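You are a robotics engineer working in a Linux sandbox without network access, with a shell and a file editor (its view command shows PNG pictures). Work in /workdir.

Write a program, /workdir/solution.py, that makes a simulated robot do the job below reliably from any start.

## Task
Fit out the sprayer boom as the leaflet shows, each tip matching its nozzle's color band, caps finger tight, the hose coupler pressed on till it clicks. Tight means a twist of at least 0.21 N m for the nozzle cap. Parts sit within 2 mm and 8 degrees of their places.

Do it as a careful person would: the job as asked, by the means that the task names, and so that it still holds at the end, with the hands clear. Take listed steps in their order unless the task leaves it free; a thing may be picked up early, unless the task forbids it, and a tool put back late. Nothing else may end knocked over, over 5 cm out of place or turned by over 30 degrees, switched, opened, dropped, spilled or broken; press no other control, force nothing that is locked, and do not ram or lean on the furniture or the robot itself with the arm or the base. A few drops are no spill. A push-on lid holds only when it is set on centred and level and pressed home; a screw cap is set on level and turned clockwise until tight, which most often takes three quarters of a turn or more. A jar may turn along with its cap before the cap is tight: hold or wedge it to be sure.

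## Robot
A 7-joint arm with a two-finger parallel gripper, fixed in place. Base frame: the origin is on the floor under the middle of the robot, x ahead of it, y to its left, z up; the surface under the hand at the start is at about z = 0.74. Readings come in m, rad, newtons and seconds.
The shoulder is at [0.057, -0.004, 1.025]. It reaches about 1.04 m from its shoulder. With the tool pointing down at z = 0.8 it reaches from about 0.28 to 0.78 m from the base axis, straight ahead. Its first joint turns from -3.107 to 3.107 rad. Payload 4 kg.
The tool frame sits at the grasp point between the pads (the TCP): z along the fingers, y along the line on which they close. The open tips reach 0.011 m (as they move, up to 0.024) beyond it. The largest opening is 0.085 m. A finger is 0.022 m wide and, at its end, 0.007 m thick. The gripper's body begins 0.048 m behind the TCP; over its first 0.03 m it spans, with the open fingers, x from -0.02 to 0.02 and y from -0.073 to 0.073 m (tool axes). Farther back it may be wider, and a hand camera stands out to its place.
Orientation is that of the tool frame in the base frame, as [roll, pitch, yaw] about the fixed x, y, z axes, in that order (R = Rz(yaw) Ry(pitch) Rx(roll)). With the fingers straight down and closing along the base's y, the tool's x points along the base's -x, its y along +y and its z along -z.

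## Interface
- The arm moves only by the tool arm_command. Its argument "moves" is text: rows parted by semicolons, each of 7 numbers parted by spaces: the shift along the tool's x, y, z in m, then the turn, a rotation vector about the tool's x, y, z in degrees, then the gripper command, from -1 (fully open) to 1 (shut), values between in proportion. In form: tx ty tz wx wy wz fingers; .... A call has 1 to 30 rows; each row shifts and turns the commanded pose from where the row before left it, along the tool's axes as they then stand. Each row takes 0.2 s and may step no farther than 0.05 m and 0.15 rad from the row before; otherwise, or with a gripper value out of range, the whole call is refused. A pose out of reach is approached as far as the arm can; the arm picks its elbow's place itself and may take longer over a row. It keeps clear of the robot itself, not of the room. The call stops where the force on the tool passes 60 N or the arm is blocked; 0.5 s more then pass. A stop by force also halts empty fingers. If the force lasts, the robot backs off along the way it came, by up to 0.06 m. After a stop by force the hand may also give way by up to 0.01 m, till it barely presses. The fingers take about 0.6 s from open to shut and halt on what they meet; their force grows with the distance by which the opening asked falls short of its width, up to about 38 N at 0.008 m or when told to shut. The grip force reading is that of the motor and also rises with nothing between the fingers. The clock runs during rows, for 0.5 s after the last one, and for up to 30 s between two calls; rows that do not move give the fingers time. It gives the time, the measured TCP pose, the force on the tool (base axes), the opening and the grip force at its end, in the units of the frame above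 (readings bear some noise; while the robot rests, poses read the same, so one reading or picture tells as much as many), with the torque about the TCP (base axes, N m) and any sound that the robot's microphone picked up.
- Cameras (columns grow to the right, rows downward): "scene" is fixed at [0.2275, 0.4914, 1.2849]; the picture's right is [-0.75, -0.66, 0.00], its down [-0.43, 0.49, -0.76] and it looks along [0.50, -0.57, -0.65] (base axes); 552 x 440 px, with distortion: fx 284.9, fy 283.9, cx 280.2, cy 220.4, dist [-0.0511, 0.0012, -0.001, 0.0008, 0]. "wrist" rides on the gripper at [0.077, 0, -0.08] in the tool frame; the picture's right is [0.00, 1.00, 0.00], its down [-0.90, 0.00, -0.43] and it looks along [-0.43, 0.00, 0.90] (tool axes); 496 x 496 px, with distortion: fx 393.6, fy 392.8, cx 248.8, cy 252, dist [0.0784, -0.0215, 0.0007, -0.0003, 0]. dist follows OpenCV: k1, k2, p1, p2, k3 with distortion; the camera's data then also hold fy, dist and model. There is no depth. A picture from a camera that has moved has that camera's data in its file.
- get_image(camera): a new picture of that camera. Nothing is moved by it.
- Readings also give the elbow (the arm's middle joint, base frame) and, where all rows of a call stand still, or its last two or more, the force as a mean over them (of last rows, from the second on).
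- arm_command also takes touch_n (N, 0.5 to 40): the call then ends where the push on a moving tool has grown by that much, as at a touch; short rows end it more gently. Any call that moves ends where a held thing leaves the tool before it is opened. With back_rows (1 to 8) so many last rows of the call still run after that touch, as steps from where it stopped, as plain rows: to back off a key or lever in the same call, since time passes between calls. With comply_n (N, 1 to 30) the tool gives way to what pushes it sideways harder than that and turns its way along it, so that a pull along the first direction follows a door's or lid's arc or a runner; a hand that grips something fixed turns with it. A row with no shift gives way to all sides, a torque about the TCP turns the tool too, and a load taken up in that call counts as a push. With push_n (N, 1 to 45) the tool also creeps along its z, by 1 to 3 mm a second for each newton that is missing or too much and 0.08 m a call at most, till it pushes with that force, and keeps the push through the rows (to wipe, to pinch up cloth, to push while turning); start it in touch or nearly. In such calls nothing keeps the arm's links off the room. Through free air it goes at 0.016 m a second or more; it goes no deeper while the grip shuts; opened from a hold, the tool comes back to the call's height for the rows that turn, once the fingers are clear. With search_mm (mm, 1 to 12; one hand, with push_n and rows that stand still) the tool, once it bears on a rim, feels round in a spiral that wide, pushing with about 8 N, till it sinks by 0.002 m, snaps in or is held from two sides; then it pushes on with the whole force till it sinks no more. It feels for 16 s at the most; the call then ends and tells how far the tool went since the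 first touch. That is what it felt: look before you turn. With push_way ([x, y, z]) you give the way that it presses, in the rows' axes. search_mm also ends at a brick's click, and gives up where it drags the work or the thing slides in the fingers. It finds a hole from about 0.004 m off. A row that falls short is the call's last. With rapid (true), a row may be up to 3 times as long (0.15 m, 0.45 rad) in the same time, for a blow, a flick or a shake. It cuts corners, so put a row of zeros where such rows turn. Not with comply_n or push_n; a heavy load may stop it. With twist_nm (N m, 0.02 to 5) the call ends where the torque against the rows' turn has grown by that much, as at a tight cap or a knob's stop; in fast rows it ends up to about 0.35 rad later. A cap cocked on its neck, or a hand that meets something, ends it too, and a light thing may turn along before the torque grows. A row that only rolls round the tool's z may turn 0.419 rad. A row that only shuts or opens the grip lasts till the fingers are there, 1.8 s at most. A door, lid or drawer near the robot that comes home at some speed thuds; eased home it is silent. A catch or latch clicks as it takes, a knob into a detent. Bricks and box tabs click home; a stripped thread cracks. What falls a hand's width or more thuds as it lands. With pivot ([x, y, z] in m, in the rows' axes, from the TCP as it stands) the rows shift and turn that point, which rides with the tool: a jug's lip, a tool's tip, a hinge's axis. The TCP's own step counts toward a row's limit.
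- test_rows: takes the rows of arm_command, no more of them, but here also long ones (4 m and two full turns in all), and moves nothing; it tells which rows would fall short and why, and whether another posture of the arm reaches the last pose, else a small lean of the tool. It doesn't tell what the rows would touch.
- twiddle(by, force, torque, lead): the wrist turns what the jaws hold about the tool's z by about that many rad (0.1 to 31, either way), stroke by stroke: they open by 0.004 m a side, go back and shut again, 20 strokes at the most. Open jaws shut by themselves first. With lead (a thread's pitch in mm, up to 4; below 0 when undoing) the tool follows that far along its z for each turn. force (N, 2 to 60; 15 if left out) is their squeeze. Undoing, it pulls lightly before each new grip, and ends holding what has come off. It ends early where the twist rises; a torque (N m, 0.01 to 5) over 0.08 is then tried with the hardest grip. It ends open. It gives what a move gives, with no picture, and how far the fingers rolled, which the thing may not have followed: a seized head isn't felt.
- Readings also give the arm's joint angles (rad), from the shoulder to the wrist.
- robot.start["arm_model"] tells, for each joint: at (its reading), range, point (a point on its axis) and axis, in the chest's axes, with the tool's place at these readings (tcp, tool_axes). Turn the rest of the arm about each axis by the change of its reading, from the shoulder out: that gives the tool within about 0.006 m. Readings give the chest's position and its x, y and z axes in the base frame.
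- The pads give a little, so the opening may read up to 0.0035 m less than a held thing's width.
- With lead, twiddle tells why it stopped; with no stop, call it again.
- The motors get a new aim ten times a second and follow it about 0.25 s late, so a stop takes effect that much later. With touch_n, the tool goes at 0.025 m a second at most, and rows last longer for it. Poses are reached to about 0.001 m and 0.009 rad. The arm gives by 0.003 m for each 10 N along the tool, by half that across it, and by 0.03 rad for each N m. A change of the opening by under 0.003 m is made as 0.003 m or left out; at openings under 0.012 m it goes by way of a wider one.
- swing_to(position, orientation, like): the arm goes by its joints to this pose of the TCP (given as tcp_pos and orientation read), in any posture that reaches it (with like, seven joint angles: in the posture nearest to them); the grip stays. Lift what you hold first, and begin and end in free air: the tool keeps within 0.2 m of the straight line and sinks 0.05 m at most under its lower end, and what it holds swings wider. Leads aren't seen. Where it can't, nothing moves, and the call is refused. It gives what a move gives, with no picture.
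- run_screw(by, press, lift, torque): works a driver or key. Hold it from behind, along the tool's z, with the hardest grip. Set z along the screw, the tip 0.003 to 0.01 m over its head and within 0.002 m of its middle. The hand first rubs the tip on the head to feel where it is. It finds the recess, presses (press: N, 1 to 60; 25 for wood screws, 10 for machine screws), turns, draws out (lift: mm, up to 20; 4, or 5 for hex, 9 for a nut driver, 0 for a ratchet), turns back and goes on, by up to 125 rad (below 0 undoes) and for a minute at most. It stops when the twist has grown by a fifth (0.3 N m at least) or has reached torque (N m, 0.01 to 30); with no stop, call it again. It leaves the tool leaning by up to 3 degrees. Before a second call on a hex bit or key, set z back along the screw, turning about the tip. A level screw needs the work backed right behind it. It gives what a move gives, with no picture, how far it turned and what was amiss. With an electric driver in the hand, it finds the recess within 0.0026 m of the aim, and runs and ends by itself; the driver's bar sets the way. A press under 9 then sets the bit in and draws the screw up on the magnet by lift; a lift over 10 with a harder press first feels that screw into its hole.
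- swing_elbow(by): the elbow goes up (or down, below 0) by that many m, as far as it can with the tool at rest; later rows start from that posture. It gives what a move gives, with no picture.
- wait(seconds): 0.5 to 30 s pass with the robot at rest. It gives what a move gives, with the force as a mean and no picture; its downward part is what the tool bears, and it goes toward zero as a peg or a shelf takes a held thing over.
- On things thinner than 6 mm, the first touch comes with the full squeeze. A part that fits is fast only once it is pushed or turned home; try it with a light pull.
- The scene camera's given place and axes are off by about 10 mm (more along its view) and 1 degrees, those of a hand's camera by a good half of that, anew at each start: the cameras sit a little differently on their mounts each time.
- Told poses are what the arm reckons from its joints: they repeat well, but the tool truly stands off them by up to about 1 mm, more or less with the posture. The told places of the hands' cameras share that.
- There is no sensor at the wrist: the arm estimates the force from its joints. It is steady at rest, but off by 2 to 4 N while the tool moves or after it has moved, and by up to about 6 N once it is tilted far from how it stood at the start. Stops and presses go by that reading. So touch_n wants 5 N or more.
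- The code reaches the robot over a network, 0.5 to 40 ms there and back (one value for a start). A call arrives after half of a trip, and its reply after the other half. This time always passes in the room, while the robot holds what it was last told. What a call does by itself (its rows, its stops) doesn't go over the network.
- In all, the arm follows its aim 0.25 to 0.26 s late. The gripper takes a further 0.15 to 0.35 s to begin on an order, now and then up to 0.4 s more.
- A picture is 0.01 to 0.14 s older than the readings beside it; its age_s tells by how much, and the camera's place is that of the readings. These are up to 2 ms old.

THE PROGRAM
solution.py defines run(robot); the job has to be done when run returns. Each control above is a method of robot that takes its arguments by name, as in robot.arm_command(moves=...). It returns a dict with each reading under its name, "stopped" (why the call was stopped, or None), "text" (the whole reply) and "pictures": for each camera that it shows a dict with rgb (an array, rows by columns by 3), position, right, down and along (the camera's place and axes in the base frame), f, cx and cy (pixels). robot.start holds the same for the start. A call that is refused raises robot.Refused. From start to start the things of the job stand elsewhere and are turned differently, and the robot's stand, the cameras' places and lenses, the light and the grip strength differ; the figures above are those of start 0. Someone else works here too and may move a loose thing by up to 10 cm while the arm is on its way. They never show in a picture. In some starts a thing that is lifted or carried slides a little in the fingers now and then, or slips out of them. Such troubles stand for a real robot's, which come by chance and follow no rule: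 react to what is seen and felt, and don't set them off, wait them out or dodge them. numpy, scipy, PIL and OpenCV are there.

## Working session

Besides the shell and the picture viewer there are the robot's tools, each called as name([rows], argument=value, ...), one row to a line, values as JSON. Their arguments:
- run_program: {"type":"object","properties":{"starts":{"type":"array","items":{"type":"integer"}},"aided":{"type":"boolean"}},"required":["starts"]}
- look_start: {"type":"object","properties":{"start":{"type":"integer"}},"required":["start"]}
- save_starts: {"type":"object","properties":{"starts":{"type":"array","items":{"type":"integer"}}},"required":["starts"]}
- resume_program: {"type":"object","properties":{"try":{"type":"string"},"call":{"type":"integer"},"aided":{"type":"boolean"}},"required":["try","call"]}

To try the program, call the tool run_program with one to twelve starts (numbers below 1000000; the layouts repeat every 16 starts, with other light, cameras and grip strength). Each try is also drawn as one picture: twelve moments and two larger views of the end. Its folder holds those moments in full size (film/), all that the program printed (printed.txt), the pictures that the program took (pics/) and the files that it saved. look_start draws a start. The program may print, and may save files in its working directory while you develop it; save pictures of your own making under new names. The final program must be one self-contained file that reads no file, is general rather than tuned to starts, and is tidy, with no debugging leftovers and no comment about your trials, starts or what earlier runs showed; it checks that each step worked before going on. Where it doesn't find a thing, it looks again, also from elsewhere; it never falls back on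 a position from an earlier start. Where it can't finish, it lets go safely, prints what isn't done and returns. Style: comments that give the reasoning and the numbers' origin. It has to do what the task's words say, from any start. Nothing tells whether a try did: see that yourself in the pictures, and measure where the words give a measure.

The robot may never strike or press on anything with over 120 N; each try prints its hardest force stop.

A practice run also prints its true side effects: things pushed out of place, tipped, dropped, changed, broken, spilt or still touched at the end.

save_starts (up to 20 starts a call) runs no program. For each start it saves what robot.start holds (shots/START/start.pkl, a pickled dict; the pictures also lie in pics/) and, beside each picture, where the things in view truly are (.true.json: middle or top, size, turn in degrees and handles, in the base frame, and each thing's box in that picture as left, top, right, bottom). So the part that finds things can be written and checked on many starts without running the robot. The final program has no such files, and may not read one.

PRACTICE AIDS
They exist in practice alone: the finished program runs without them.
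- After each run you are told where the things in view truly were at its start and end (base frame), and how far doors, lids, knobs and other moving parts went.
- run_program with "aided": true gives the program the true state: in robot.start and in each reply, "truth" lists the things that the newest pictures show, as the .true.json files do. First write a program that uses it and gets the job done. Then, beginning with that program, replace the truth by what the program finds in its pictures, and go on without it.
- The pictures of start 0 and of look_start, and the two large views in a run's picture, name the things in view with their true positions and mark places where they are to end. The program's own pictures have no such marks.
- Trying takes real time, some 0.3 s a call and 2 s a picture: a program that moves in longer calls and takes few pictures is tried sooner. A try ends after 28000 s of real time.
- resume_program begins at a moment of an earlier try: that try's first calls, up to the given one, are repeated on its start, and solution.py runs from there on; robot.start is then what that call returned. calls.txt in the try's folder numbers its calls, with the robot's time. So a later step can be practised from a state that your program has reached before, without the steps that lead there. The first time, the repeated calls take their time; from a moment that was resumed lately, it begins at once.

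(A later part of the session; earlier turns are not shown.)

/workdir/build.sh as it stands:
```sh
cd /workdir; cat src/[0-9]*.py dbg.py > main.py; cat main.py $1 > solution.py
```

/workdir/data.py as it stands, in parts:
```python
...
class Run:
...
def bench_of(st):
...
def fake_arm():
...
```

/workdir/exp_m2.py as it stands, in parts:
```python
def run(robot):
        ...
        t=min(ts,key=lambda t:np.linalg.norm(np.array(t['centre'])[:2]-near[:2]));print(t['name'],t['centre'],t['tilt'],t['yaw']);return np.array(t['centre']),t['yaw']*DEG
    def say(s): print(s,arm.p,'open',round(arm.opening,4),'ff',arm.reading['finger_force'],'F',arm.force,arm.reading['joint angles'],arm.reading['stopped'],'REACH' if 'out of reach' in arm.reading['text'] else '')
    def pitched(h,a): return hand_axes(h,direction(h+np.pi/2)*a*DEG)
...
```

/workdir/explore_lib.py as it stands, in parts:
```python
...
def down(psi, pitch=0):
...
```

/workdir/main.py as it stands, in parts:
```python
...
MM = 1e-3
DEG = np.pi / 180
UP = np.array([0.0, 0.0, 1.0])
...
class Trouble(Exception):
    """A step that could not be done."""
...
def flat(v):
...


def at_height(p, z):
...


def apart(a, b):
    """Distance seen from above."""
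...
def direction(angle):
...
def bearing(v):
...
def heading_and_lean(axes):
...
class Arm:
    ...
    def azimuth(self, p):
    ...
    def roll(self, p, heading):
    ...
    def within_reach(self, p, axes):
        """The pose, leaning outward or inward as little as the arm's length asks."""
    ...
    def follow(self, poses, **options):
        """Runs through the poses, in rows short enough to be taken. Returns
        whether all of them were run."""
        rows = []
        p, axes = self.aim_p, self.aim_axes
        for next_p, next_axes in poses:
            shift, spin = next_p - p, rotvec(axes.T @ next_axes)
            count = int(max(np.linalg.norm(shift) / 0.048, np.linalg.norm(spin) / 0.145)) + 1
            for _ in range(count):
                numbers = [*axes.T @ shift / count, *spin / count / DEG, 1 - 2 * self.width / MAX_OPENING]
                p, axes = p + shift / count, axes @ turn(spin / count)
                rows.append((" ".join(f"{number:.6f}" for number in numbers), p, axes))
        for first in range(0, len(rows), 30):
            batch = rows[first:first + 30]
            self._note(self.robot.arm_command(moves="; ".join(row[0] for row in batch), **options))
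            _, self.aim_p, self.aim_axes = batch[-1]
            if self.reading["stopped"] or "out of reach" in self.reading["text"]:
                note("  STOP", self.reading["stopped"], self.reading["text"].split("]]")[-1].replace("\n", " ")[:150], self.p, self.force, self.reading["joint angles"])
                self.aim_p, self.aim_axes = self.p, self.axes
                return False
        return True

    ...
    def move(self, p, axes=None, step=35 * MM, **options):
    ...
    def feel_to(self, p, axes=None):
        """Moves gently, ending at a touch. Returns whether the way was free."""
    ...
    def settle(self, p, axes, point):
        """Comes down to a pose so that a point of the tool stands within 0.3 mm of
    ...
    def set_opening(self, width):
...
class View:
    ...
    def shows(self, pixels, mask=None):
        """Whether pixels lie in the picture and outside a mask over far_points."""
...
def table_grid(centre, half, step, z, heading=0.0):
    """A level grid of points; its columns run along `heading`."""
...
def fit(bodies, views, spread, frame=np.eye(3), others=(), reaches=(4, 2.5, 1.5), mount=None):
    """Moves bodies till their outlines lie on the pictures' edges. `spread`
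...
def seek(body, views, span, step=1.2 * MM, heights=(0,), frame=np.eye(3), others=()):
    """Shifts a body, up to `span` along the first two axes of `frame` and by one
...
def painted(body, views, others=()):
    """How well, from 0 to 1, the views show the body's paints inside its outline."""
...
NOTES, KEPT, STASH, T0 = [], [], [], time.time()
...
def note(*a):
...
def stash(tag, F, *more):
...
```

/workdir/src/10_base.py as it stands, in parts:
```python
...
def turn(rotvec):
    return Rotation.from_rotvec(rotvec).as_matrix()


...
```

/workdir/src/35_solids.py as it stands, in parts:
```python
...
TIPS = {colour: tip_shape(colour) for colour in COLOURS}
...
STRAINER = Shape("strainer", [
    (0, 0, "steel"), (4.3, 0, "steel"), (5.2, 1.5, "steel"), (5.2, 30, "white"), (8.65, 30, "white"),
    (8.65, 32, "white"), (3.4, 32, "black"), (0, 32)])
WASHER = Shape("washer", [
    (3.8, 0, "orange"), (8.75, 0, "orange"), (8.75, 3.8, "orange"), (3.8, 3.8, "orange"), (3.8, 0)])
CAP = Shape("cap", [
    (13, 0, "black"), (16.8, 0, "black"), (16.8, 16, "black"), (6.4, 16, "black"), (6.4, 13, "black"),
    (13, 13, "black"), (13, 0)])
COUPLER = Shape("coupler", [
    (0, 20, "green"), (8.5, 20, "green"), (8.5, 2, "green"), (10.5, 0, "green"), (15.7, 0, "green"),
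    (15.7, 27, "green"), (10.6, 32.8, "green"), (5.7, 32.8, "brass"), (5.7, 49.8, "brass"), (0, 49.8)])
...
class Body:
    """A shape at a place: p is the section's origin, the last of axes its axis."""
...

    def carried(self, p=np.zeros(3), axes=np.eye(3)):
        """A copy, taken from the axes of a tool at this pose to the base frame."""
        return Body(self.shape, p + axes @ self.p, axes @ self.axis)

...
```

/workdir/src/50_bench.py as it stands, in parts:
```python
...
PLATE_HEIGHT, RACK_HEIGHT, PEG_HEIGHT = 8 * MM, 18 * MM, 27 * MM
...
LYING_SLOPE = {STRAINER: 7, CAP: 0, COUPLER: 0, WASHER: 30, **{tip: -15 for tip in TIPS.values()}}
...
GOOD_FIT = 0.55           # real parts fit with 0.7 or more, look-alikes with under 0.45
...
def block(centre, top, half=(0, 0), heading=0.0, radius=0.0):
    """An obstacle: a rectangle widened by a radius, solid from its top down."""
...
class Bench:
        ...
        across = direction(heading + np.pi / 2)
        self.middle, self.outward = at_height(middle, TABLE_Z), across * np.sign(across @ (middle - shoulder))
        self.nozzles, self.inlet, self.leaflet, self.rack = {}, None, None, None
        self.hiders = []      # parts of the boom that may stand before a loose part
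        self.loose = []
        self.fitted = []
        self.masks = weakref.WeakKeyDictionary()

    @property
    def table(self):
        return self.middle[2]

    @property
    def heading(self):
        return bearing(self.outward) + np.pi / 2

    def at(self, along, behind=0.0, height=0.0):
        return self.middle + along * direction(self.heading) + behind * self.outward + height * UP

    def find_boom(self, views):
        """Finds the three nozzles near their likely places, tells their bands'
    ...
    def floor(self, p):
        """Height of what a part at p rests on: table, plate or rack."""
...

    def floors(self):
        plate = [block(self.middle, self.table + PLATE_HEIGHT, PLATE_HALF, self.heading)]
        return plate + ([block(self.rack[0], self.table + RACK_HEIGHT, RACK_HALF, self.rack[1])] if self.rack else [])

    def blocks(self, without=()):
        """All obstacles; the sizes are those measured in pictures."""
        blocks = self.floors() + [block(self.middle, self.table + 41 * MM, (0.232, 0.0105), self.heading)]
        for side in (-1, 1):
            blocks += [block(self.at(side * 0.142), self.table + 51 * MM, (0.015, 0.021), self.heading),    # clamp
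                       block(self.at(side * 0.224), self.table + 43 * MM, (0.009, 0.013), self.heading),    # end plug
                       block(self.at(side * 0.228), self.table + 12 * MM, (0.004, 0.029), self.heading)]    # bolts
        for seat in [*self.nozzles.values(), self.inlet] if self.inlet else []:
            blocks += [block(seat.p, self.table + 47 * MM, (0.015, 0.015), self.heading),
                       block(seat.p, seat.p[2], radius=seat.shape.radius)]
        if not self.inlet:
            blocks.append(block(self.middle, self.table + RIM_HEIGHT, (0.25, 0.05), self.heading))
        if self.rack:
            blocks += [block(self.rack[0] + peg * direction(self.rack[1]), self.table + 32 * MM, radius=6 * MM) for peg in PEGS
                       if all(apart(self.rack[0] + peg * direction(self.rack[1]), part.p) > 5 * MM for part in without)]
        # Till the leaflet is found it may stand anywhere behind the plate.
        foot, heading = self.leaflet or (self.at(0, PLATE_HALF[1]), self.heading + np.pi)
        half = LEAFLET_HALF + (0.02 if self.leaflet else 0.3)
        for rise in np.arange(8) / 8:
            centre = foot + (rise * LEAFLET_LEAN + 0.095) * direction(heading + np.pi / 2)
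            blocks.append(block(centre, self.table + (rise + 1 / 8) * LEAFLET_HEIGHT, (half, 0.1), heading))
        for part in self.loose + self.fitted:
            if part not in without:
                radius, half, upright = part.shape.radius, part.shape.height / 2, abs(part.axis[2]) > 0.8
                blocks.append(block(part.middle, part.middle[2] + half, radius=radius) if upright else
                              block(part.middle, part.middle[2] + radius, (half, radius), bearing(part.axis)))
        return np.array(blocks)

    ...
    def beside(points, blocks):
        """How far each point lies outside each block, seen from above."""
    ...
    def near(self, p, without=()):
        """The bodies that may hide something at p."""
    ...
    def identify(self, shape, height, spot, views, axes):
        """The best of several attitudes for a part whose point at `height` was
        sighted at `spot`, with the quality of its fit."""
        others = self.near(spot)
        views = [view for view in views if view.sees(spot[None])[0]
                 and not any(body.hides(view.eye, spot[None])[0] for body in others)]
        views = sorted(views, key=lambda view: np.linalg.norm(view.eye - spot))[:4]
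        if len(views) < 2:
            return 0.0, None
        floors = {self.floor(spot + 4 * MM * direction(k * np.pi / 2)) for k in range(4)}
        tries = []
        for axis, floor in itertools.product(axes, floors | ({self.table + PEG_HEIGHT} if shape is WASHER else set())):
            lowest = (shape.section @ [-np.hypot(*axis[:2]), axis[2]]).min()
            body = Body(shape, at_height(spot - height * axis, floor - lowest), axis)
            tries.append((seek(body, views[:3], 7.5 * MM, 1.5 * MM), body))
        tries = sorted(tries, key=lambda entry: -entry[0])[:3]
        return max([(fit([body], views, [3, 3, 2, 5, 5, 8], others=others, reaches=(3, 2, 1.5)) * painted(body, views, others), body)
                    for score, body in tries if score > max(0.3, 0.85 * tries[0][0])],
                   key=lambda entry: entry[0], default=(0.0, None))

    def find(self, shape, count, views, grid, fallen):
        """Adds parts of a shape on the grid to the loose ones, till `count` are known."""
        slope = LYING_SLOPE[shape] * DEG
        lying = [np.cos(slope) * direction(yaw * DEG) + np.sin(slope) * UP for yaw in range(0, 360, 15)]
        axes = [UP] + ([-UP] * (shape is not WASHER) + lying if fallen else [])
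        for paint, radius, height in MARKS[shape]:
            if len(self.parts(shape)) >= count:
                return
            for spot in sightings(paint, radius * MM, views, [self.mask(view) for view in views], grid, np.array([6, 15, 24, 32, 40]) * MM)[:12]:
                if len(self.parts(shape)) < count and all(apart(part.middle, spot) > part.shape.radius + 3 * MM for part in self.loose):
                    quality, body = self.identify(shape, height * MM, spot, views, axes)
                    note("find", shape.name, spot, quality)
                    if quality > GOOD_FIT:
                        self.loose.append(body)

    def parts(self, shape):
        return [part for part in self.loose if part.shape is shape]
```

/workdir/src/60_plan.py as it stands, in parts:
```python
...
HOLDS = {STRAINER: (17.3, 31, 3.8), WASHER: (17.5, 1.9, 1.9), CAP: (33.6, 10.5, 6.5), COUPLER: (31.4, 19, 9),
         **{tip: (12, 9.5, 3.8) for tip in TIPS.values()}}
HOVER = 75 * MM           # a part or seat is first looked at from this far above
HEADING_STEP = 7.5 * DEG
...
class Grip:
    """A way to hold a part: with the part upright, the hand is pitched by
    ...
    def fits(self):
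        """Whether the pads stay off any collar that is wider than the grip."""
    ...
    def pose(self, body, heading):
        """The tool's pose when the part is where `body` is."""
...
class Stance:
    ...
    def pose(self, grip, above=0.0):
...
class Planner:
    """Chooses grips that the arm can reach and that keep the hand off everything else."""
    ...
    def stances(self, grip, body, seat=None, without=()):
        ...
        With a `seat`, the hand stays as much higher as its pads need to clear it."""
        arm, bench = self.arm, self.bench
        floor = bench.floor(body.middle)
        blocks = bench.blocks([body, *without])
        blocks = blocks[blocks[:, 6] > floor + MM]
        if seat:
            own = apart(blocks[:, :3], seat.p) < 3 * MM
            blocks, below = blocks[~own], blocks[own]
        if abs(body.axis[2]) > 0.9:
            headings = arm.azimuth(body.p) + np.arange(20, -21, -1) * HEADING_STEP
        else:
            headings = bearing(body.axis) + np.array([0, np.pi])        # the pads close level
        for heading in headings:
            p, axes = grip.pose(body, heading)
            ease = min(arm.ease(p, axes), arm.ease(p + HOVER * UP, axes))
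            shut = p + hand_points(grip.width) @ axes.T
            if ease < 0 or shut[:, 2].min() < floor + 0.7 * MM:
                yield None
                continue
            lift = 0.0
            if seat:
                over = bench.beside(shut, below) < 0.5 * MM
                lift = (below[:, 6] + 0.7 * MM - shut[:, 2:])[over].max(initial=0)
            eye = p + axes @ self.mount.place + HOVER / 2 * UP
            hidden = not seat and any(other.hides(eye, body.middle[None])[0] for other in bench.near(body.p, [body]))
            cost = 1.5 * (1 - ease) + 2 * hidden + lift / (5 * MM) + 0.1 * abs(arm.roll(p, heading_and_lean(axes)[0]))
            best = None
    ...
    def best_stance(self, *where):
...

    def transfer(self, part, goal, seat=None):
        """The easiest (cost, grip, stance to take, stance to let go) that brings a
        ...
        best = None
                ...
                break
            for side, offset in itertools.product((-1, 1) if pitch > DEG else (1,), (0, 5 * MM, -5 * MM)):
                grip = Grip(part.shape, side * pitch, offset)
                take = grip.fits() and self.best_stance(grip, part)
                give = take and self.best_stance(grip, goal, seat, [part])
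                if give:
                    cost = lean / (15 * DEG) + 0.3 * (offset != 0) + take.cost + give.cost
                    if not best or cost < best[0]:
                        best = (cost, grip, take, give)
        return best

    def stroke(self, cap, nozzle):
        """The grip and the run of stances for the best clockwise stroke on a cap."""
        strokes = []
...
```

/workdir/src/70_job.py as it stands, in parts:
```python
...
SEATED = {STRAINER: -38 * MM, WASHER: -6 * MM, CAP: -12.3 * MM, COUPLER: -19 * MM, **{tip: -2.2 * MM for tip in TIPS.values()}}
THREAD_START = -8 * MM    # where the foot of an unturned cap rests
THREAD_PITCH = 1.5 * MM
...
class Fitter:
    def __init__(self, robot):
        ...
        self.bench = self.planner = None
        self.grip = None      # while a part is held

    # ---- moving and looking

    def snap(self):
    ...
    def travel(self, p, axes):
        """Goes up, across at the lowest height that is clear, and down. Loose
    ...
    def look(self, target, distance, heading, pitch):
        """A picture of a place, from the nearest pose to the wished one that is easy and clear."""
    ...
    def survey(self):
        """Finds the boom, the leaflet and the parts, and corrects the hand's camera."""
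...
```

View /workdir/v/a.png

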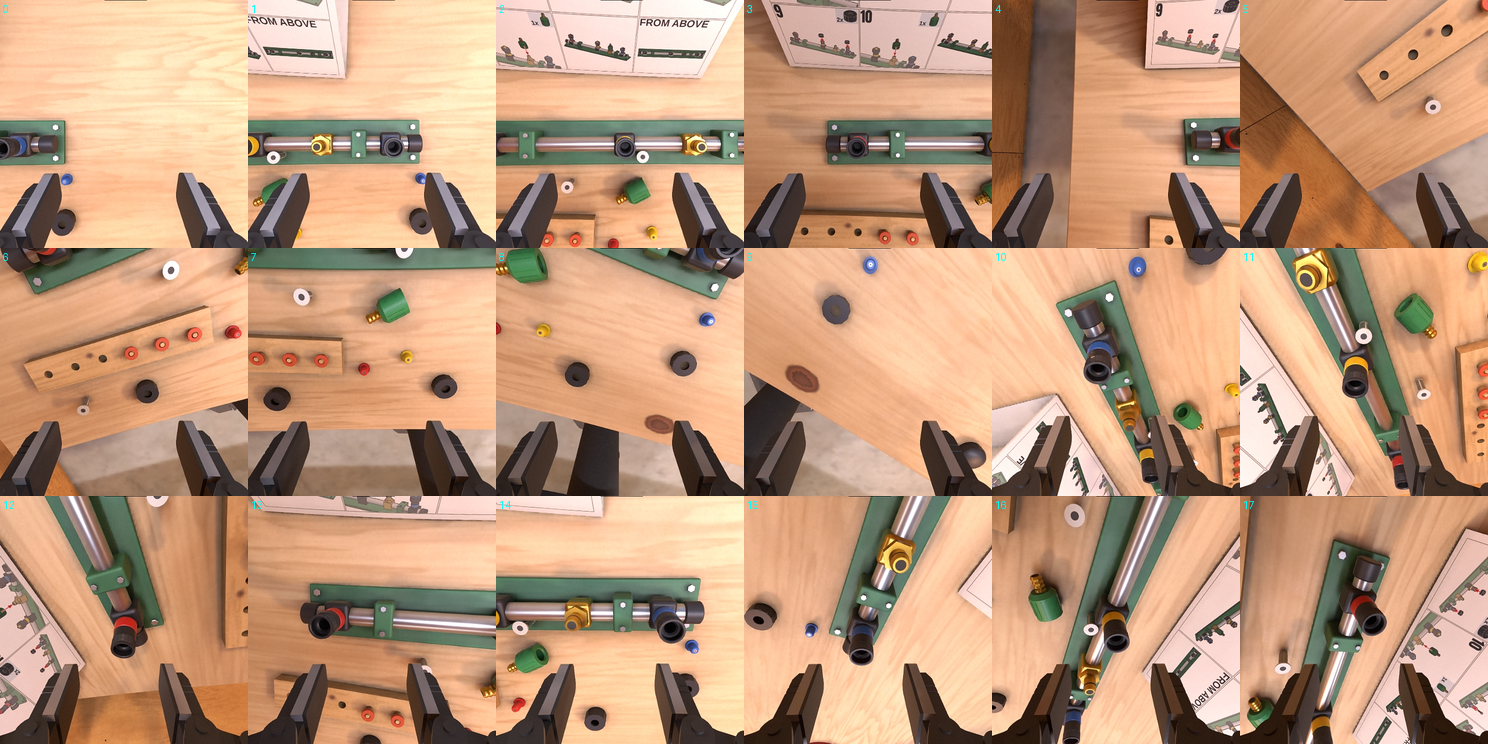

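```bash
cd /workdir && cut -c1-130 runs/016_start0/log.txt
```

```text
grip 120 63.0 0.0328 F [-0.3  -0.26  0.82] M 0.13 137.4 
0.05 117 60.0 0.0328 F [0.6 0.6 0.8] M 0.06 138.3  stopped in row 2: the torque grew by the amount a
0.05 107 50.0 0.0328 F [ 1.8 -0.3  1.2] M -0.06 139.4  stopped in row 4: the torque grew by the amount a
0.1 82 25.0 0.0328 F [ 0.7 -0.4  0.6] M 0.19 141.1  stopped in row 6: the torque grew by the amount a
0.1 -98 -155.0 0.0328 F [0.9 0.4 0.2] M 0.0 148.0 
grip 120 -155.0 0.0328 F [-0.27  1.24 -0.62] M 0.03 159.7 
0.15 -45 40.0 0.0328 F [-1.7  0.4  0.5] M 0.08 166.4  stopped in row 29: the torque grew by the amount 
0.15 -47 38.0 0.0328 F [-1.1  0.9  0.9] M 0.16 167.3  stopped in row 2: the torque grew by the amount a
0.15 -47 37.0 0.0328 F [-0.1  1.2  1. ] M 0.11 168.1  stopped in row 2: the torque grew by the amount a
0.2 -50 34.0 0.0328 F [ 1.5 -0.5  1.1] M -0.06 169.0  stopped in row 2: the torque grew by the amount a
0.2 -52 33.0 0.0328 F [0.1 0.1 1.1] M -0.1 169.9  stopped in row 2: the torque grew by the amount a
0.2 -55 29.0 0.0328 F [ 1.7  0.3 -0.5] M -0.02 170.8  stopped in row 2: the torque grew by the amount a
0.25 -57 28.0 0.0328 F [1.9 0.2 0.4] M 0.12 171.7  stopped in row 2: the torque grew by the amount a
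0.25 -59 26.0 0.0328 F [1.3 1.2 0.7] M 0.02 172.6  stopped in row 2: the torque grew by the amount a
0.3 -62 23.0 0.0328 F [ 0.7  0.6 -0.7] M -0.05 173.5  stopped in row 2: the torque grew by the amount a
grip 120 23.0 0.0328 F [0.58 0.27 0.85] M 0.11 182.2 
0.3 112 14.0 0.0324 F [ 1.1 -0.3  0.5] M -0.03 183.3  stopped in row 3: the torque grew by the amount a
0.35 110 10.0 0.0324 F [0.  0.3 3. ] M -0.05 184.2  stopped in row 2: the torque grew by the amount a
0.35 108 5.0 0.032 F [ 1.  -0.1  1.3] M -0.15 185.1  stopped in row 2: the torque grew by the amount a
0.4 107 2.0 0.032 F [ 2.  -1.4  0.6] M -0.2 186.0  stopped in row 2: the torque grew by the amount a
0.4 105 1.0 0.032 F [ 1.  -0.6  1.9] M -0.1 186.8  stopped in row 2: the torque grew by the amount a
0.5 104 0.0 0.032 F [ 0.6 -0.1  0.1] M -0.08 187.7  stopped in row 2: the torque grew by the amount a
0.5 102 -3.0 0.032 F [ 1.  -0.2  0.6] M -0.04 188.6  stopped in row 2: the torque grew by the amount a
0.6 87 -17.0 0.032 F [1.6 0.1 0.1] M -0.2 190.1  stopped in row 3: the torque grew by the amount a
0.6 85 -19.0 0.032 F [ 0.6 -0.4  0.8] M -0.23 191.0  stopped in row 2: the torque grew by the amount a
0.7 83 -22.0 0.032 F [-0.6  0.1  1.6] M -0.26 192.0  stopped in row 2: the torque grew by the amount a
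0.8 80 -23.0 0.032 F [1.8 0.9 1.1] M -0.15 192.9  stopped in row 3: the torque grew by the amount a
1 -99 -29.0 0.0324 F [ 0.2 -0.2  0.6] M 0.13 202.8 
None
open -100 -29.0 0.0444 F [ 0.22 -0.24  0.22] M -0.09 204.1 
tw -151 -31.0 0.0492 F [ 0.76 -0.19  0.61] M -0.03 223.1  fingers rolled: 3.002 strokes: 3

fingers rolled: 3.002
strokes: 3
```

```bash
cd /workdir && python - <<'E'
s=open('src/60_plan.py').read()
s=s.replace("HOVER = 75 * MM           # a part or seat is first looked at from this far above","HOVER = 50 * MM           # from this far above, a part or seat is in sight and out of the fingers' shadow")
open('src/60_plan.py','w').write(s)
s=open('src/50_bench.py').read()
s=s.replace('''                    if quality > GOOD_FIT:
                        self.loose.append(body)
''','''                    if quality > GOOD_FIT:
                        self.loose.append(self.rested(body))
''')
s=s.replace('''    def parts(self''','''    def rested(self, body):
        """The body without the small errors of its fit: at the slope and the
        height at which such a part rests, where it is near them."""
        slope = np.arcsin(body.axis[2])
        for usual in np.array([90, -90, LYING_SLOPE[body.shape]]) * DEG:
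            slope = usual if abs(slope - usual) < 12 * DEG else slope
        axis = np.cos(slope) * direction(bearing(body.axis)) + np.sin(slope) * UP
        rested = Body(body.shape, body.middle - axis * body.shape.height / 2, axis)
        gap = min((floor - rested.bottom for floor in self.supports(body.shape, body.middle)), key=abs)
        rested.p[2] += gap if abs(gap) < 3 * MM else 0
        return rested

    def parts(self''')
s=s.replace('''        floors = {self.floor(spot + 4 * MM * direction(k * np.pi / 2)) for k in range(4)}
''','')
s=s.replace('''floors | ({self.table + PEG_HEIGHT} if shape is WASHER else set())):
            lowest = (shape.section @ [-np.hypot(*axis[:2]), axis[2]]).min()
            body = Body(shape, at_height(spot - height * axis, floor - lowest), axis)
''','''self.supports(shape, spot)):
            body = Body(shape, spot - height * axis, axis)
            body.p[2] += floor - body.bottom
''')
s=s.replace('''    def floors(self''','''    def supports(self, shape, p):
        """The heights on which a part at about p may rest."""
        floors = {self.floor(p + 4 * MM * direction(k * np.pi / 2)) for k in range(4)}
        return floors | ({self.table + PEG_HEIGHT} if shape is WASHER else set())

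    def floors(self''')
open('src/50_bench.py','w').write(s)
s=open('src/35_solids.py').read()
s=s.replace('''    def carried(''','''    @property
    def bottom(self):
        return self.p[2] + (self.shape.section @ [-np.hypot(*self.axis[:2]), self.axis[2]]).min()

    def carried(''')
open('src/35_solids.py','w').write(s)
E
cat >> src/70_job.py <<'E'

    # ---- taking and letting go

    @property
    def held(self):
        return self.grip.part.carried(self.arm.p, self.arm.axes)

    def relocate(self, body, view, span, others):
        """Shifts a body level to where one picture shows it. Returns whether it shows."""
        trial = body.carried()
        seek(trial, [view], span, others=others)
        quality = fit([trial], [view], [2, 2, 0, 0, 0, 5 * (abs(body.axis[2]) < 0.9)], others=others) * painted(trial, [view], others)
        note("  relocate", len(KEPT) - 1, body.shape.name, quality, (trial.p - body.p) / MM)
        if quality > GOOD_FIT:
            body.p, body.axes = trial.p, trial.axes
        return quality > GOOD_FIT

    def take(self, part, grip, stance):
        arm, bench = self.arm, self.bench
        arm.width = stance.opening
        self.travel(*stance.pose(grip, HOVER))
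        if not self.relocate(part, self.snap(), 4 * MM, bench.near(part.p, [part])):
            self.lose(part, "is not where it was seen")
        if not arm.settle(*stance.pose(grip), grip.point):
            self.lose(part, "cannot be reached")
        self.snap()
        stash("between", self, part)
        inside = part.carried(-arm.axes.T @ arm.p, arm.axes.T)
        arm.set_opening(grip.width - (9 if part.shape in (CAP, COUPLER) else 4) * MM)
        note("  opening", arm.opening / MM, arm.reading["finger_force"], inside.p / MM - grip.part.p / MM)
        # The pads give, and empty jaws go on to the opening asked.
        if not -2.5 * MM < arm.opening - grip.width < 1.5 * MM:
            self.lose(part, "is not between the pads")
        grip.part = Body(part.shape, inside.p * [1, 0, 1], inside.axis * [1, 0, 1])
        self.grip = grip
        bench.loose.remove(part)
        self.snap()
        stash("gripped", self, part)
        if not arm.move(arm.aim_p + HOVER * UP, step=12 * MM):
            raise Trouble(f"the {part.shape.name} did not come up")
        self.snap()
        stash("lifted", self, part)

    def lose(self, part, why):
        self.bench.loose.remove(part)
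        self.last_seen = part.middle
        raise Trouble(f"the {part.shape.name} {why}")

    def aim_at(self, seat, stance):
        """Brings the held part over its seat and measures both from there."""
        self.travel(*stance.pose(self.grip, HOVER))
        view = self.snap()
        if not self.relocate(seat, view, 2 * MM, [self.held, *(part for part in self.bench.fitted if apart(part.p, seat.p) < 0.01)]):
            raise Trouble(f"the {seat.shape.name} does not show")
        stance.body.p = at_height(seat.p, stance.body.p[2])
        stash("over", self, seat)

    def let_go(self, stance):
        self.arm.set_opening(stance.opening)
        self.grip = None

    def rise(self):
        self.arm.move(*self.arm.within_reach(self.arm.aim_p + HOVER * UP, self.arm.aim_axes), step=15 * MM)

    def drop_in(self, seat, stance):
        free = self.arm.settle(*stance.pose(self.grip), self.grip.point)
        note("  drop", free, (self.held.p - stance.body.p) / MM)
        self.snap()
        stash("down", self, seat)
        self.let_go(stance)

    def screw_on(self, nozzle, stance):
        arm, cap = self.arm, stance.body
        arm.settle(*stance.pose(self.grip, 10 * MM), self.grip.point)
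        arm.feel_to(arm.aim_p - 13 * MM * UP)
        note("  cap set", (self.held.p - cap.p) / MM, arm.force)
        if self.held.p[2] > cap.p[2] + 2.5 * MM:
            raise Trouble("the cap does not go over the thread")
        self.let_go(stance)
        self.rise()
        grip, run = self.planner.stroke(cap, nozzle)
        note("  stroke", grip.pitch / DEG, len(run))
        opening = arm.width = min(stance.opening for stance in run)
        self.travel(*run[0].pose(grip, HOVER))
        if not arm.settle(*run[0].pose(grip), grip.point):
            raise Trouble("the pads do not go round the cap")
        turns, stops = 0.0, 0
        while turns < 5:
            arm.set_opening(grip.width - 12 * MM)
            sinks = MM + np.arange(len(run)) * HEADING_STEP / (2 * np.pi) * THREAD_PITCH
            start = arm.roll(cap.p, heading_and_lean(arm.axes)[0])
            arm.follow([stance.pose(grip, -sink) for stance, sink in zip(run, sinks)], twist_nm=0.4)
            stops = stops + 1 if "torque" in (arm.reading["stopped"] or "") else 0
            angle = start - arm.roll(cap.p, heading_and_lean(arm.axes)[0])
            turns += angle / (2 * np.pi)
            note("  turns", turns, stops, arm.force, arm.opening / MM, arm.reading["joint angles"])
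            cap.p[2] = nozzle.p[2] + max(SEATED[CAP], THREAD_START - turns * THREAD_PITCH)
            arm.set_opening(opening)
            if stops == 2:
                return
            back = run[int(np.clip(angle / HEADING_STEP, 0, len(run) - 1))::-1]
            arm.follow([stance.pose(grip) for stance in back])
        raise Trouble("the cap does not get tight")

    def press_on(self, inlet, stance):
        arm = self.arm
        arm.settle(*stance.pose(self.grip, 22 * MM), self.grip.part.p)
        arm.move(arm.aim_p - 25 * MM * UP, step=4 * MM, touch_n=12)
        note("  coupler set", (self.held.p - stance.body.p) / MM, arm.force, arm.reading.get("heard"))
        if self.held.p[2] > stance.body.p[2] + 7 * MM:
            raise Trouble("the coupler does not go over the inlet")
        # The arm gives twice as much along the tool as across it, so this step adds 5 N straight down.
        step = arm.axes @ (np.array([0.15, 0.15, 0.3]) * MM * (arm.axes.T @ (-5 * UP)))
        for _ in range(16):
            if arm.reading.get("heard") or np.linalg.norm(arm.force) > 53:
                break
            arm.move(arm.aim_p + step)
            note("  press", (self.held.p - stance.body.p) / MM, arm.force, arm.reading.get("heard"))
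        clicked = arm.reading.get("heard")
        arm.move(arm.p, arm.axes)
        if not clicked:
            raise Trouble("the coupler does not click")
        self.let_go(stance)

    def set_aside(self, part, goal, seat):
        """Lays a part down elsewhere, turned so that it can be taken to its goal."""
        grip, take, give = self.planner.detour(part, goal, seat)
        note(" detour", grip.pitch / DEG, take.cost, give.cost, give.body.p, give.body.axis)
        self.take(part, grip, take)
        self.travel(*give.pose(grip, HOVER))
        self.arm.feel_to(*give.pose(grip, -MM))
        self.let_go(give)
        self.bench.loose.append(give.body)
        self.rise()

    def search(self, shape):
        """Looks for a part that has gone from where it was last seen."""
        bench = self.bench
        self.arm.width = 70 * MM
        spot = at_height(self.last_seen, bench.table)
        views = [self.look(spot, 0.27, self.arm.azimuth(spot) + veer * DEG, -10 * DEG) for veer in (-110, 0, 110)]
        grid = table_grid(spot, (0.16, 0.16), 3 * MM, bench.table)
        bench.find(shape, len(bench.parts(shape)) + 1, views, grid, True)
        self.last_seen = None

    def mount_part(self, shape, seat):
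        arm, bench = self.arm, self.bench
        for _ in range(5):
            try:
                if self.last_seen is not None:
                    self.search(shape)
                goal = Body(shape, seat.p + (THREAD_START if shape is CAP else SEATED[shape]) * UP)
                parts = sorted(bench.parts(shape), key=lambda part: apart(part.p, seat.p))
                if not parts:
                    raise Trouble(f"no {shape.name} is to be seen")
                plan = min(filter(None, (self.planner.transfer(part, goal, seat) for part in parts)), key=lambda plan: plan[0], default=None)
                if not plan:
                    self.set_aside(parts[0], goal, seat)
                    continue
                cost, grip, take, give = plan
                note(f"{shape.name} -> {seat.shape.name}", "cost", cost, "pitch", round(grip.pitch / DEG), "off", grip.point[0], take.body.p, take.cost, give.cost, "lift", give.lift / MM)
                self.take(take.body, grip, take)
                self.aim_at(seat, give)
                {CAP: self.screw_on, COUPLER: self.press_on}.get(shape, self.drop_in)(seat, give)
                self.rise()
                self.snap()
                stash("seated", self, seat, goal)
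                bench.fitted.append(goal)
                return
            except Trouble as trouble:
                note("TROUBLE", trouble)
                print(f"Trying again: {trouble}.")
                if self.grip:
                    self.last_seen = self.held.middle
                    self.grip = None
                arm.set_opening(max(arm.width, HOLDS[shape][0] * MM + 8 * MM))
                self.rise()
        raise Trouble(f"the {shape.name} is not on the {seat.shape.name}")


def run(robot):
    fitter = Fitter(robot)
    try:
        fitter.survey()
        nozzles = fitter.bench.nozzles
        for colours in (["red"], ["blue", "yellow"]):
            for shape in (STRAINER, WASHER, None, CAP):
                for colour in colours:
                    fitter.mount_part(shape or TIPS[colour], nozzles[colour])
        fitter.mount_part(COUPLER, fitter.bench.inlet)
    except Trouble as trouble:
        print(f"Not done: {trouble}.")
    fitter.rise()
E
python - <<'E'
s=open('/workdir/src/70_job.py').read()
s=s.replace("        self.grip = None      # while a part is held\n","        self.grip = None      # while a part is held\n        self.last_seen = None\n")
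open('/workdir/src/70_job.py','w').write(s)
s=open('/workdir/src/60_plan.py').read()
s=s.replace('''    def stroke(''','''    def free_spots(self):
        """Places on the table before the boom, the roomiest and easiest to reach first."""
        bench = self.bench
        spots = table_grid(bench.at(0, -0.14), (0.2, 0.06), 0.02, bench.table, bench.heading).reshape(-1, 3)
        room = np.minimum(bench.beside(spots, bench.blocks()).min(axis=1), 0.09)
        order = np.argsort(0.1 * abs(apart(spots, self.arm.shoulder) - 0.5) - room)
        chosen = []
        for spot in spots[order][room[order] > 0.035]:
            if all(apart(spot, other) > 0.07 for other in chosen):
                chosen.append(spot)
        return chosen[:3]

    def detour(self, part, goal, seat):
        """A transfer to a free spot, from where the part can be taken to its goal."""
        best = None
        for spot in self.free_spots():
            for yaw in np.arange(0, 360, 30) * DEG:
                rest = Body(part.shape, spot, direction(yaw))
                rest.p += flat(spot - rest.middle) + (spot[2] - rest.bottom) * UP
                second = self.transfer(rest, goal, seat, [part])
                first = second and (not best or second[0] < best[0]) and self.transfer(part, rest)
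                if first and (not best or second[0] + first[0] / 2 < best[0]):
                    best = (second[0] + first[0] / 2, *first[1:])
            if best:
                return best[1:]
        raise Trouble(f"there is no way to take the {part.shape.name}")

    def stroke(''')
s=s.replace("def transfer(self, part, goal, seat=None):","def transfer(self, part, goal, seat=None, without=()):")
s=s.replace("self.best_stance(grip, part)","self.best_stance(grip, part, None, without)").replace("self.best_stance(grip, goal, seat, [part])","self.best_stance(grip, goal, seat, [part, *without])")
open('/workdir/src/60_plan.py','w').write(s)
E
sh build.sh; cat > t3.py <<'E'
from data import *
arm=fake_arm()
def go(name):
    r=Run(name);B=bench_of(r.stash[0]);P=Planner(arm,B,r.mount);o=[name];t0=time.time()
    for part in B.loose:
        seat=B.inlet if part.shape is COUPLER else B.nozzles.get(part.shape.name.split()[0],B.nozzles['red'])
        goal=Body(part.shape,seat.p+(THREAD_START if part.shape is CAP else SEATED[part.shape])*UP)
        pl=P.transfer(part,goal,seat)
        if pl: c,g,a,b=pl;o.append(f"{part.shape.name[:3]} {g.pitch/DEG:.0f}/{g.point[0]*1e3:.0f} {a.cost:.1f} {b.cost:.1f}")
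        else:
            try: g,a,b=P.detour(part,goal,seat);pl=P.transfer(b.body,goal,seat,[part]);o.append(f"{part.shape.name[:3]} DET {g.pitch/DEG:.0f} {a.cost:.1f} {b.cost:.1f} > {pl[1].pitch/DEG:.0f}/{pl[1].point[0]*1e3:.0f} {pl[2].cost:.1f} {pl[3].cost:.1f}")
            except Trouble: o.append(part.shape.name[:3]+' NONE')
    for n in B.nozzles.values():
        g,run=P.stroke(Body(CAP,n.p+THREAD_START*UP),n);o.append(f"S{g.pitch/DEG:.0f}:{len(run)}")
    return ' | '.join(o)+f' t {time.time()-t0:.0f}'
if __name__=='__main__':
    from multiprocessing import Pool
    for x in Pool(2).imap(go,sys.argv[1:]): print(x)
E
OMP_NUM_THREADS=1 python t3.py 017_start{0,1,3}
```

```text
017_start0 | red 5/0 0.0 0.0 | yel 5/0 0.0 0.1 | blu 0/0 0.1 0.0 | was 2/0 0.0 1.4 | was 1/0 0.0 1.3 | was -2/0 0.0 1.4 | cap 11/0 0.0 0.0 | cap 11/0 0.3 0.0 | cap 15/0 0.0 0.1 | cou DET 101 0.0 0.1 > -55/0 0.2 0.5 | str 0/0 0.0 2.3 | str 1/0 0.0 2.3 | str 0/0 0.0 2.3 | S-0:41 | S-10:41 | S-10:41 t 31
017_start1 | red -25/-5 0.1 0.0 | yel -10/0 0.1 0.0 | blu -5/0 0.1 0.0 | was -22/-5 0.1 1.8 | was -21/0 0.1 2.1 | was -21/0 0.1 2.1 | cap -26/-5 0.1 0.0 | cap -21/0 0.1 0.2 | cap -21/0 0.1 0.2 | cou 45/-5 0.2 0.2 | str -20/0 0.1 3.1 | str NONE | str -20/0 0.1 3.2 | S-0:41 | S-10:17 | S-35:15 t 59
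017_start3 | red -15/0 0.1 0.5 | yel -6/0 0.1 0.0 | blu -5/0 0.1 0.0 | was -17/0 0.1 1.6 | was -15/0 0.0 1.9 | was -16/0 0.0 1.6 | cap -16/0 0.1 0.1 | cap -17/0 0.1 0.0 | cap -17/0 0.1 0.0 | cou DET 90 0.0 0.2 > 45/0 0.2 0.2 | str -15/0 0.1 3.1 | str -20/0 0.2 3.0 | str -16/0 0.1 3.0 | S-0:41 | S-10:23 | S-20:15 t 36
```

```bash
cd /workdir && python - <<'E'
s=open('src/10_base.py').read()
s=s.replace("return Rotation.from_rotvec(rotvec).as_matrix()","return cv2.Rodrigues(np.asarray(rotvec, float))[0]")
open('src/10_base.py','w').write(s)
s=open('src/60_plan.py').read()
s=s.replace(" + lift / (5 * MM)","")
s=s.replace("(0, 5 * MM, -5 * MM)):\n                grip = Grip(part.shape, side * pitch, offset)\n                take = grip.fits() and","(0, 5, -5, 8, -8)):\n                grip = Grip(part.shape, side * pitch, offset * MM)\n                cost = lean / (15 * DEG) + (abs(offset) / 8) ** 3\n                take = (not best or cost < best[0]) and grip.fits() and")
s=s.replace('''                if give:
                    cost = lean / (15 * DEG) + 0.3 * (offset != 0) + take.cost + give.cost
                    if not best or cost < best[0]:
                        best = (cost, grip, take, give)
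''','''                if give and (not best or cost + take.cost + give.cost < best[0]):
                    best = (cost + take.cost + give.cost, grip, take, give)
''')
open('src/60_plan.py','w').write(s)
s=open('src/50_bench.py').read()
s=s.replace('''        blocks = self.floors() + [block(self.middle, self.table + 41 * MM, (0.232, 0.0105), self.heading)]
''','''        blocks = self.floors() + [block(self.middle, self.table + top * MM, (0.232, half * MM), self.heading)
                                  for half, top in ((11, 36), (9.5, 38.5), (7.5, 41.5))]        # the round pipe
''')
s=s.replace("[3, 3, 2, 5, 5, 8]","[3, 3, 2, 0, 0, 8 * body.lying]")
open('src/50_bench.py','w').write(s)
s=open('src/35_solids.py').read()
s=s.replace('''    @property
    def bottom''','''    @property
    def lying(self):
        return abs(self.axis[2]) < 0.8

    @property
    def bottom''')
open('src/35_solids.py','w').write(s)
E
sed -i 's/5 \* (abs(body.axis\[2\]) < 0.9)/5 * body.lying/' src/70_job.py
sed -i 's/if abs(body.axis\[2\]) > 0.9:/if not body.lying:/' src/60_plan.py
sed -i 's/    for part in B.loose:/    B.loose=[B.rested(b if b.lying else Body(b.shape,b.middle-UP*b.shape.height\/2)) for b in B.loose]\n    for part in B.loose:/' t3.py
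sh build.sh; OMP_NUM_THREADS=1 python t3.py 017_start{0,1}
```

```text
017_start0 | red 5/0 0.0 0.0 | yel 5/0 0.0 0.1 | blu -5/0 0.2 0.0 | was 5/0 0.0 0.0 | was 5/0 0.0 0.0 | was 5/0 0.0 0.0 | cap 10/0 0.0 0.0 | cap 10/0 0.3 0.0 | cap 15/0 0.0 0.1 | cou DET 100 0.0 0.1 > -55/0 0.2 0.5 | str 5/0 0.0 0.0 | str 5/0 0.0 0.0 | str 5/0 0.0 0.0 | S-0:41 | S-10:41 | S-10:41 t 11
017_start1 | red -25/-5 0.1 0.0 | yel -10/0 0.1 0.0 | blu -5/0 0.1 0.0 | was -20/5 0.1 0.0 | was -20/0 0.1 0.3 | was -20/5 0.1 0.0 | cap -25/-5 0.1 0.0 | cap -25/-5 0.1 0.0 | cap -25/-5 0.1 0.0 | cou 45/-5 0.3 0.2 | str -20/0 0.1 0.2 | str NONE | str -20/0 0.1 0.2 | S-0:41 | S-10:17 | S-35:15 t 70
```

run_program(starts=[0,1,2,3], aided=true)

```text
start 0: the program ran to its end; ended at 853 s after 435 calls; force stops 0; side effects: none; picture: runs/018_start0/film.png
truly, at the start (base frame, m): nozzle strainer middle [0.416, 0.317, 0.756], turned -97.0 degrees; sealing washer middle [0.514, 0.279, 0.769], turned -94.0 degrees; red spray tip middle [0.446, 0.166, 0.748], turned 163.0 degrees; nozzle strainer middle [0.505, 0.018, 0.756], turned -42.0 degrees; sealing washer middle [0.511, 0.24, 0.769], turned -94.0 degrees; yellow spray tip middle [0.466, 0.094, 0.748], turned -65.0 degrees; nozzle strainer middle [0.5, 0.455, 0.756], turned -38.0 degrees; sealing washer middle [0.509, 0.2, 0.769], turned -94.0 degrees; blue spray tip middle [0.518, 0.076, 0.748], turned 118.0 degrees; nozzle cap middle [0.423, -0.03, 0.748], turned -149.0 degrees; nozzle cap middle [0.336, 0.036, 0.748], turned 30.0 degrees; nozzle cap middle [0.364, -0.036, 0.748], turned -162.0 degrees; hose coupler middle [0.402, 0.051, 0.755], turned -171.0 degrees; leaflet middle [0.768, 0.02, 0.873],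 turned -82.0 degrees; nozzle rack middle [0.515, 0.299, 0.756], turned -94.0 degrees
truly, at the end (base frame, m): red spray tip middle [0.59, 0.29, 0.834], turned 163.0 degrees; yellow spray tip middle [0.59, 0.1, 0.834], turned -65.0 degrees; nozzle cap middle [0.59, 0.29, 0.824], turned -165.0 degrees; nozzle cap middle [0.59, 0.1, 0.824], turned 7.0 degrees; nozzle cap middle [0.59, -0.09, 0.824], turned 132.0 degrees; hose coupler middle [0.59, 0.005, 0.821], turned -137.0 degrees; leaflet middle [0.768, 0.02, 0.873], turned -82.0 degrees; nozzle rack middle [0.515, 0.299, 0.756], turned -94.0 degrees

start 1: the program ran to its end; ended at 216 s after 78 calls; force stops 0; side effects: none; picture: runs/018_start1/film.png
truly, at the start (base frame, m): sealing washer middle [0.402, -0.554, 0.769], turned 178.0 degrees; red spray tip middle [0.267, -0.527, 0.748], turned 99.0 degrees; nozzle strainer middle [0.224, -0.672, 0.764], turned -135.0 degrees; sealing washer middle [0.362, -0.552, 0.769], turned 178.0 degrees; yellow spray tip middle [0.206, -0.547, 0.748], turned 26.0 degrees; nozzle strainer middle [0.495, -0.494, 0.756], turned 14.0 degrees; sealing washer middle [0.322, -0.55, 0.769], turned 178.0 degrees; blue spray tip middle [0.007, -0.63, 0.748], turned -103.0 degrees; nozzle cap middle [0.4, -0.48, 0.748], turned 161.0 degrees; nozzle cap middle [0.01, -0.566, 0.748], turned -151.0 degrees; nozzle cap middle [0.148, -0.5, 0.748], turned -55.0 degrees; hose coupler middle [0.239, -0.611, 0.755], turned 27.0 degrees
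truly, at the end (base frame, m): nozzle strainer middle [0.399, -0.6, 0.747], turned 110.0 degrees; sealing washer middle [0.402, -0.554, 0.769], turned 178.0 degrees; nozzle strainer middle [0.44, -0.69, 0.806], turned 33.0 degrees; nozzle cap middle [0.4, -0.48, 0.748], turned 161.0 degrees; nozzle cap middle [0.01, -0.566, 0.748], turned -151.0 degrees; nozzle cap middle [0.148, -0.5, 0.748], turned -55.0 degrees; hose coupler middle [0.239, -0.611, 0.755], turned 27.0 degrees; nozzle rack middle [0.422, -0.554, 0.756], turned 178.0 degrees; leaflet middle [0.333, -0.897, 0.873], turned 177.0 degrees
Trying again: the strainer is not where it was seen.
Trying again: the red nozzle does not show.
Trying again: there is no way to take the strainer.
Trying again: there is no way to take the strainer.
Trying again: there is no way to take the strainer.
Not done: the strainer is not on the red nozzle.

start 2: the program ran to its end; ended at 661 s after 357 calls; force stops 0; side effects: none; picture: runs/018_start2/film.png
truly, at the start (base frame, m): nozzle strainer middle [0.478, 0.26, 0.756], turned -36.0 degrees; sealing washer middle [0.611, 0.322, 0.769], turned -107.0 degrees; red spray tip middle [0.52, -0.082, 0.748], turned -172.0 degrees; nozzle strainer middle [0.557, 0.162, 0.756], turned -33.0 degrees; sealing washer middle [0.599, 0.284, 0.769], turned -107.0 degrees; yellow spray tip middle [0.61, -0.038, 0.748], turned -82.0 degrees; nozzle strainer middle [0.493, 0.329, 0.756], turned -11.0 degrees; sealing washer middle [0.587, 0.246, 0.769], turned -107.0 degrees; blue spray tip middle [0.553, -0.133, 0.748], turned -134.0 degrees; nozzle cap middle [0.488, -0.181, 0.748], turned -136.0 degrees; nozzle cap middle [0.484, 0.114,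 0.748], turned 13.0 degrees; nozzle cap middle [0.693, -0.207, 0.748], turned 24.0 degrees; hose coupler middle [0.641, 0.108, 0.755], turned 66.0 degrees; nozzle rack middle [0.617, 0.341, 0.756], turned -107.0 degrees
truly, at the end (base frame, m): blue spray tip middle [0.69, -0.089, 0.83], turned -94.0 degrees; nozzle cap middle [0.488, -0.181, 0.748], turned -136.0 degrees; nozzle cap middle [0.69, -0.09, 0.824], turned 17.0 degrees; nozzle cap middle [0.69, 0.29, 0.824], turned -17.0 degrees; hose coupler middle [0.641, 0.108, 0.755], turned 66.0 degrees
Trying again: no cap is to be seen.
Trying again: no cap is to be seen.
Trying again: no cap is to be seen.
Trying again: no cap is to be seen.
Trying again: no cap is to be seen.
Not done: the cap is not on the yellow nozzle.

start 3: the program ran to its end; ended at 227 s after 105 calls; force stops 0; side effects: none; picture: runs/018_start3/film.png
truly, at the start (base frame, m): nozzle strainer middle [0.719, 0.443, 0.756], turned 19.0 degrees; sealing washer middle [0.646, 0.338, 0.769], turned -96.0 degrees; red spray tip middle [0.634, 0.133, 0.748], turned -163.0 degrees; nozzle strainer middle [0.626, 0.199, 0.756], turned 107.0 degrees; yellow spray tip middle [0.517, 0.254, 0.748], turned 151.0 degrees; nozzle strainer middle [0.543, 0.419, 0.756], turned 114.0 degrees; blue spray tip middle [0.537, 0.012, 0.748], turned -98.0 degrees; nozzle cap middle [0.581, 0.066, 0.748], turned 178.0 degrees; nozzle cap middle [0.554, -0.097, 0.748], turned -163.0 degrees; nozzle cap middle [0.579, 0.13, 0.748], turned -128.0 degrees; hose coupler middle [0.65, -0.163, 0.755], turned 173.0 degrees
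truly, at the end (base frame, m): nozzle strainer middle [0.74, 0.34, 0.806], turned 27.0 degrees; sealing washer middle [0.646, 0.338, 0.769], turned -96.0 degrees; nozzle strainer middle [0.559, 0.376, 0.747], turned 96.0 degrees; sealing washer middle [0.642, 0.299, 0.769], turned -96.0 degrees; yellow spray tip middle [0.517, 0.254, 0.748], turned 151.0 degrees; nozzle strainer middle [0.659, 0.272, 0.763], turned -77.0 degrees; sealing washer middle [0.638, 0.259, 0.769], turned -96.0 degrees; nozzle cap middle [0.581, 0.066, 0.748], turned 178.0 degrees; nozzle cap middle [0.554, -0.097, 0.748], turned -163.0 degrees; nozzle cap middle [0.579, 0.13, 0.748], turned -128.0 degrees; hose coupler middle [0.65, -0.163, 0.755], turned 173.0 degrees; nozzle rack middle [0.648, 0.358, 0.756], turned -96.0 degrees; leaflet middle [0.965, 0.158, 0.873], turned -82.0 degrees
Trying again: the red nozzle does not show.
Trying again: the red nozzle does not show.
Trying again: the red nozzle does not show.
Trying again: no strainer is to be seen.
Trying again: no strainer is to be seen.
Not done: the strainer is not on the red nozzle.
```

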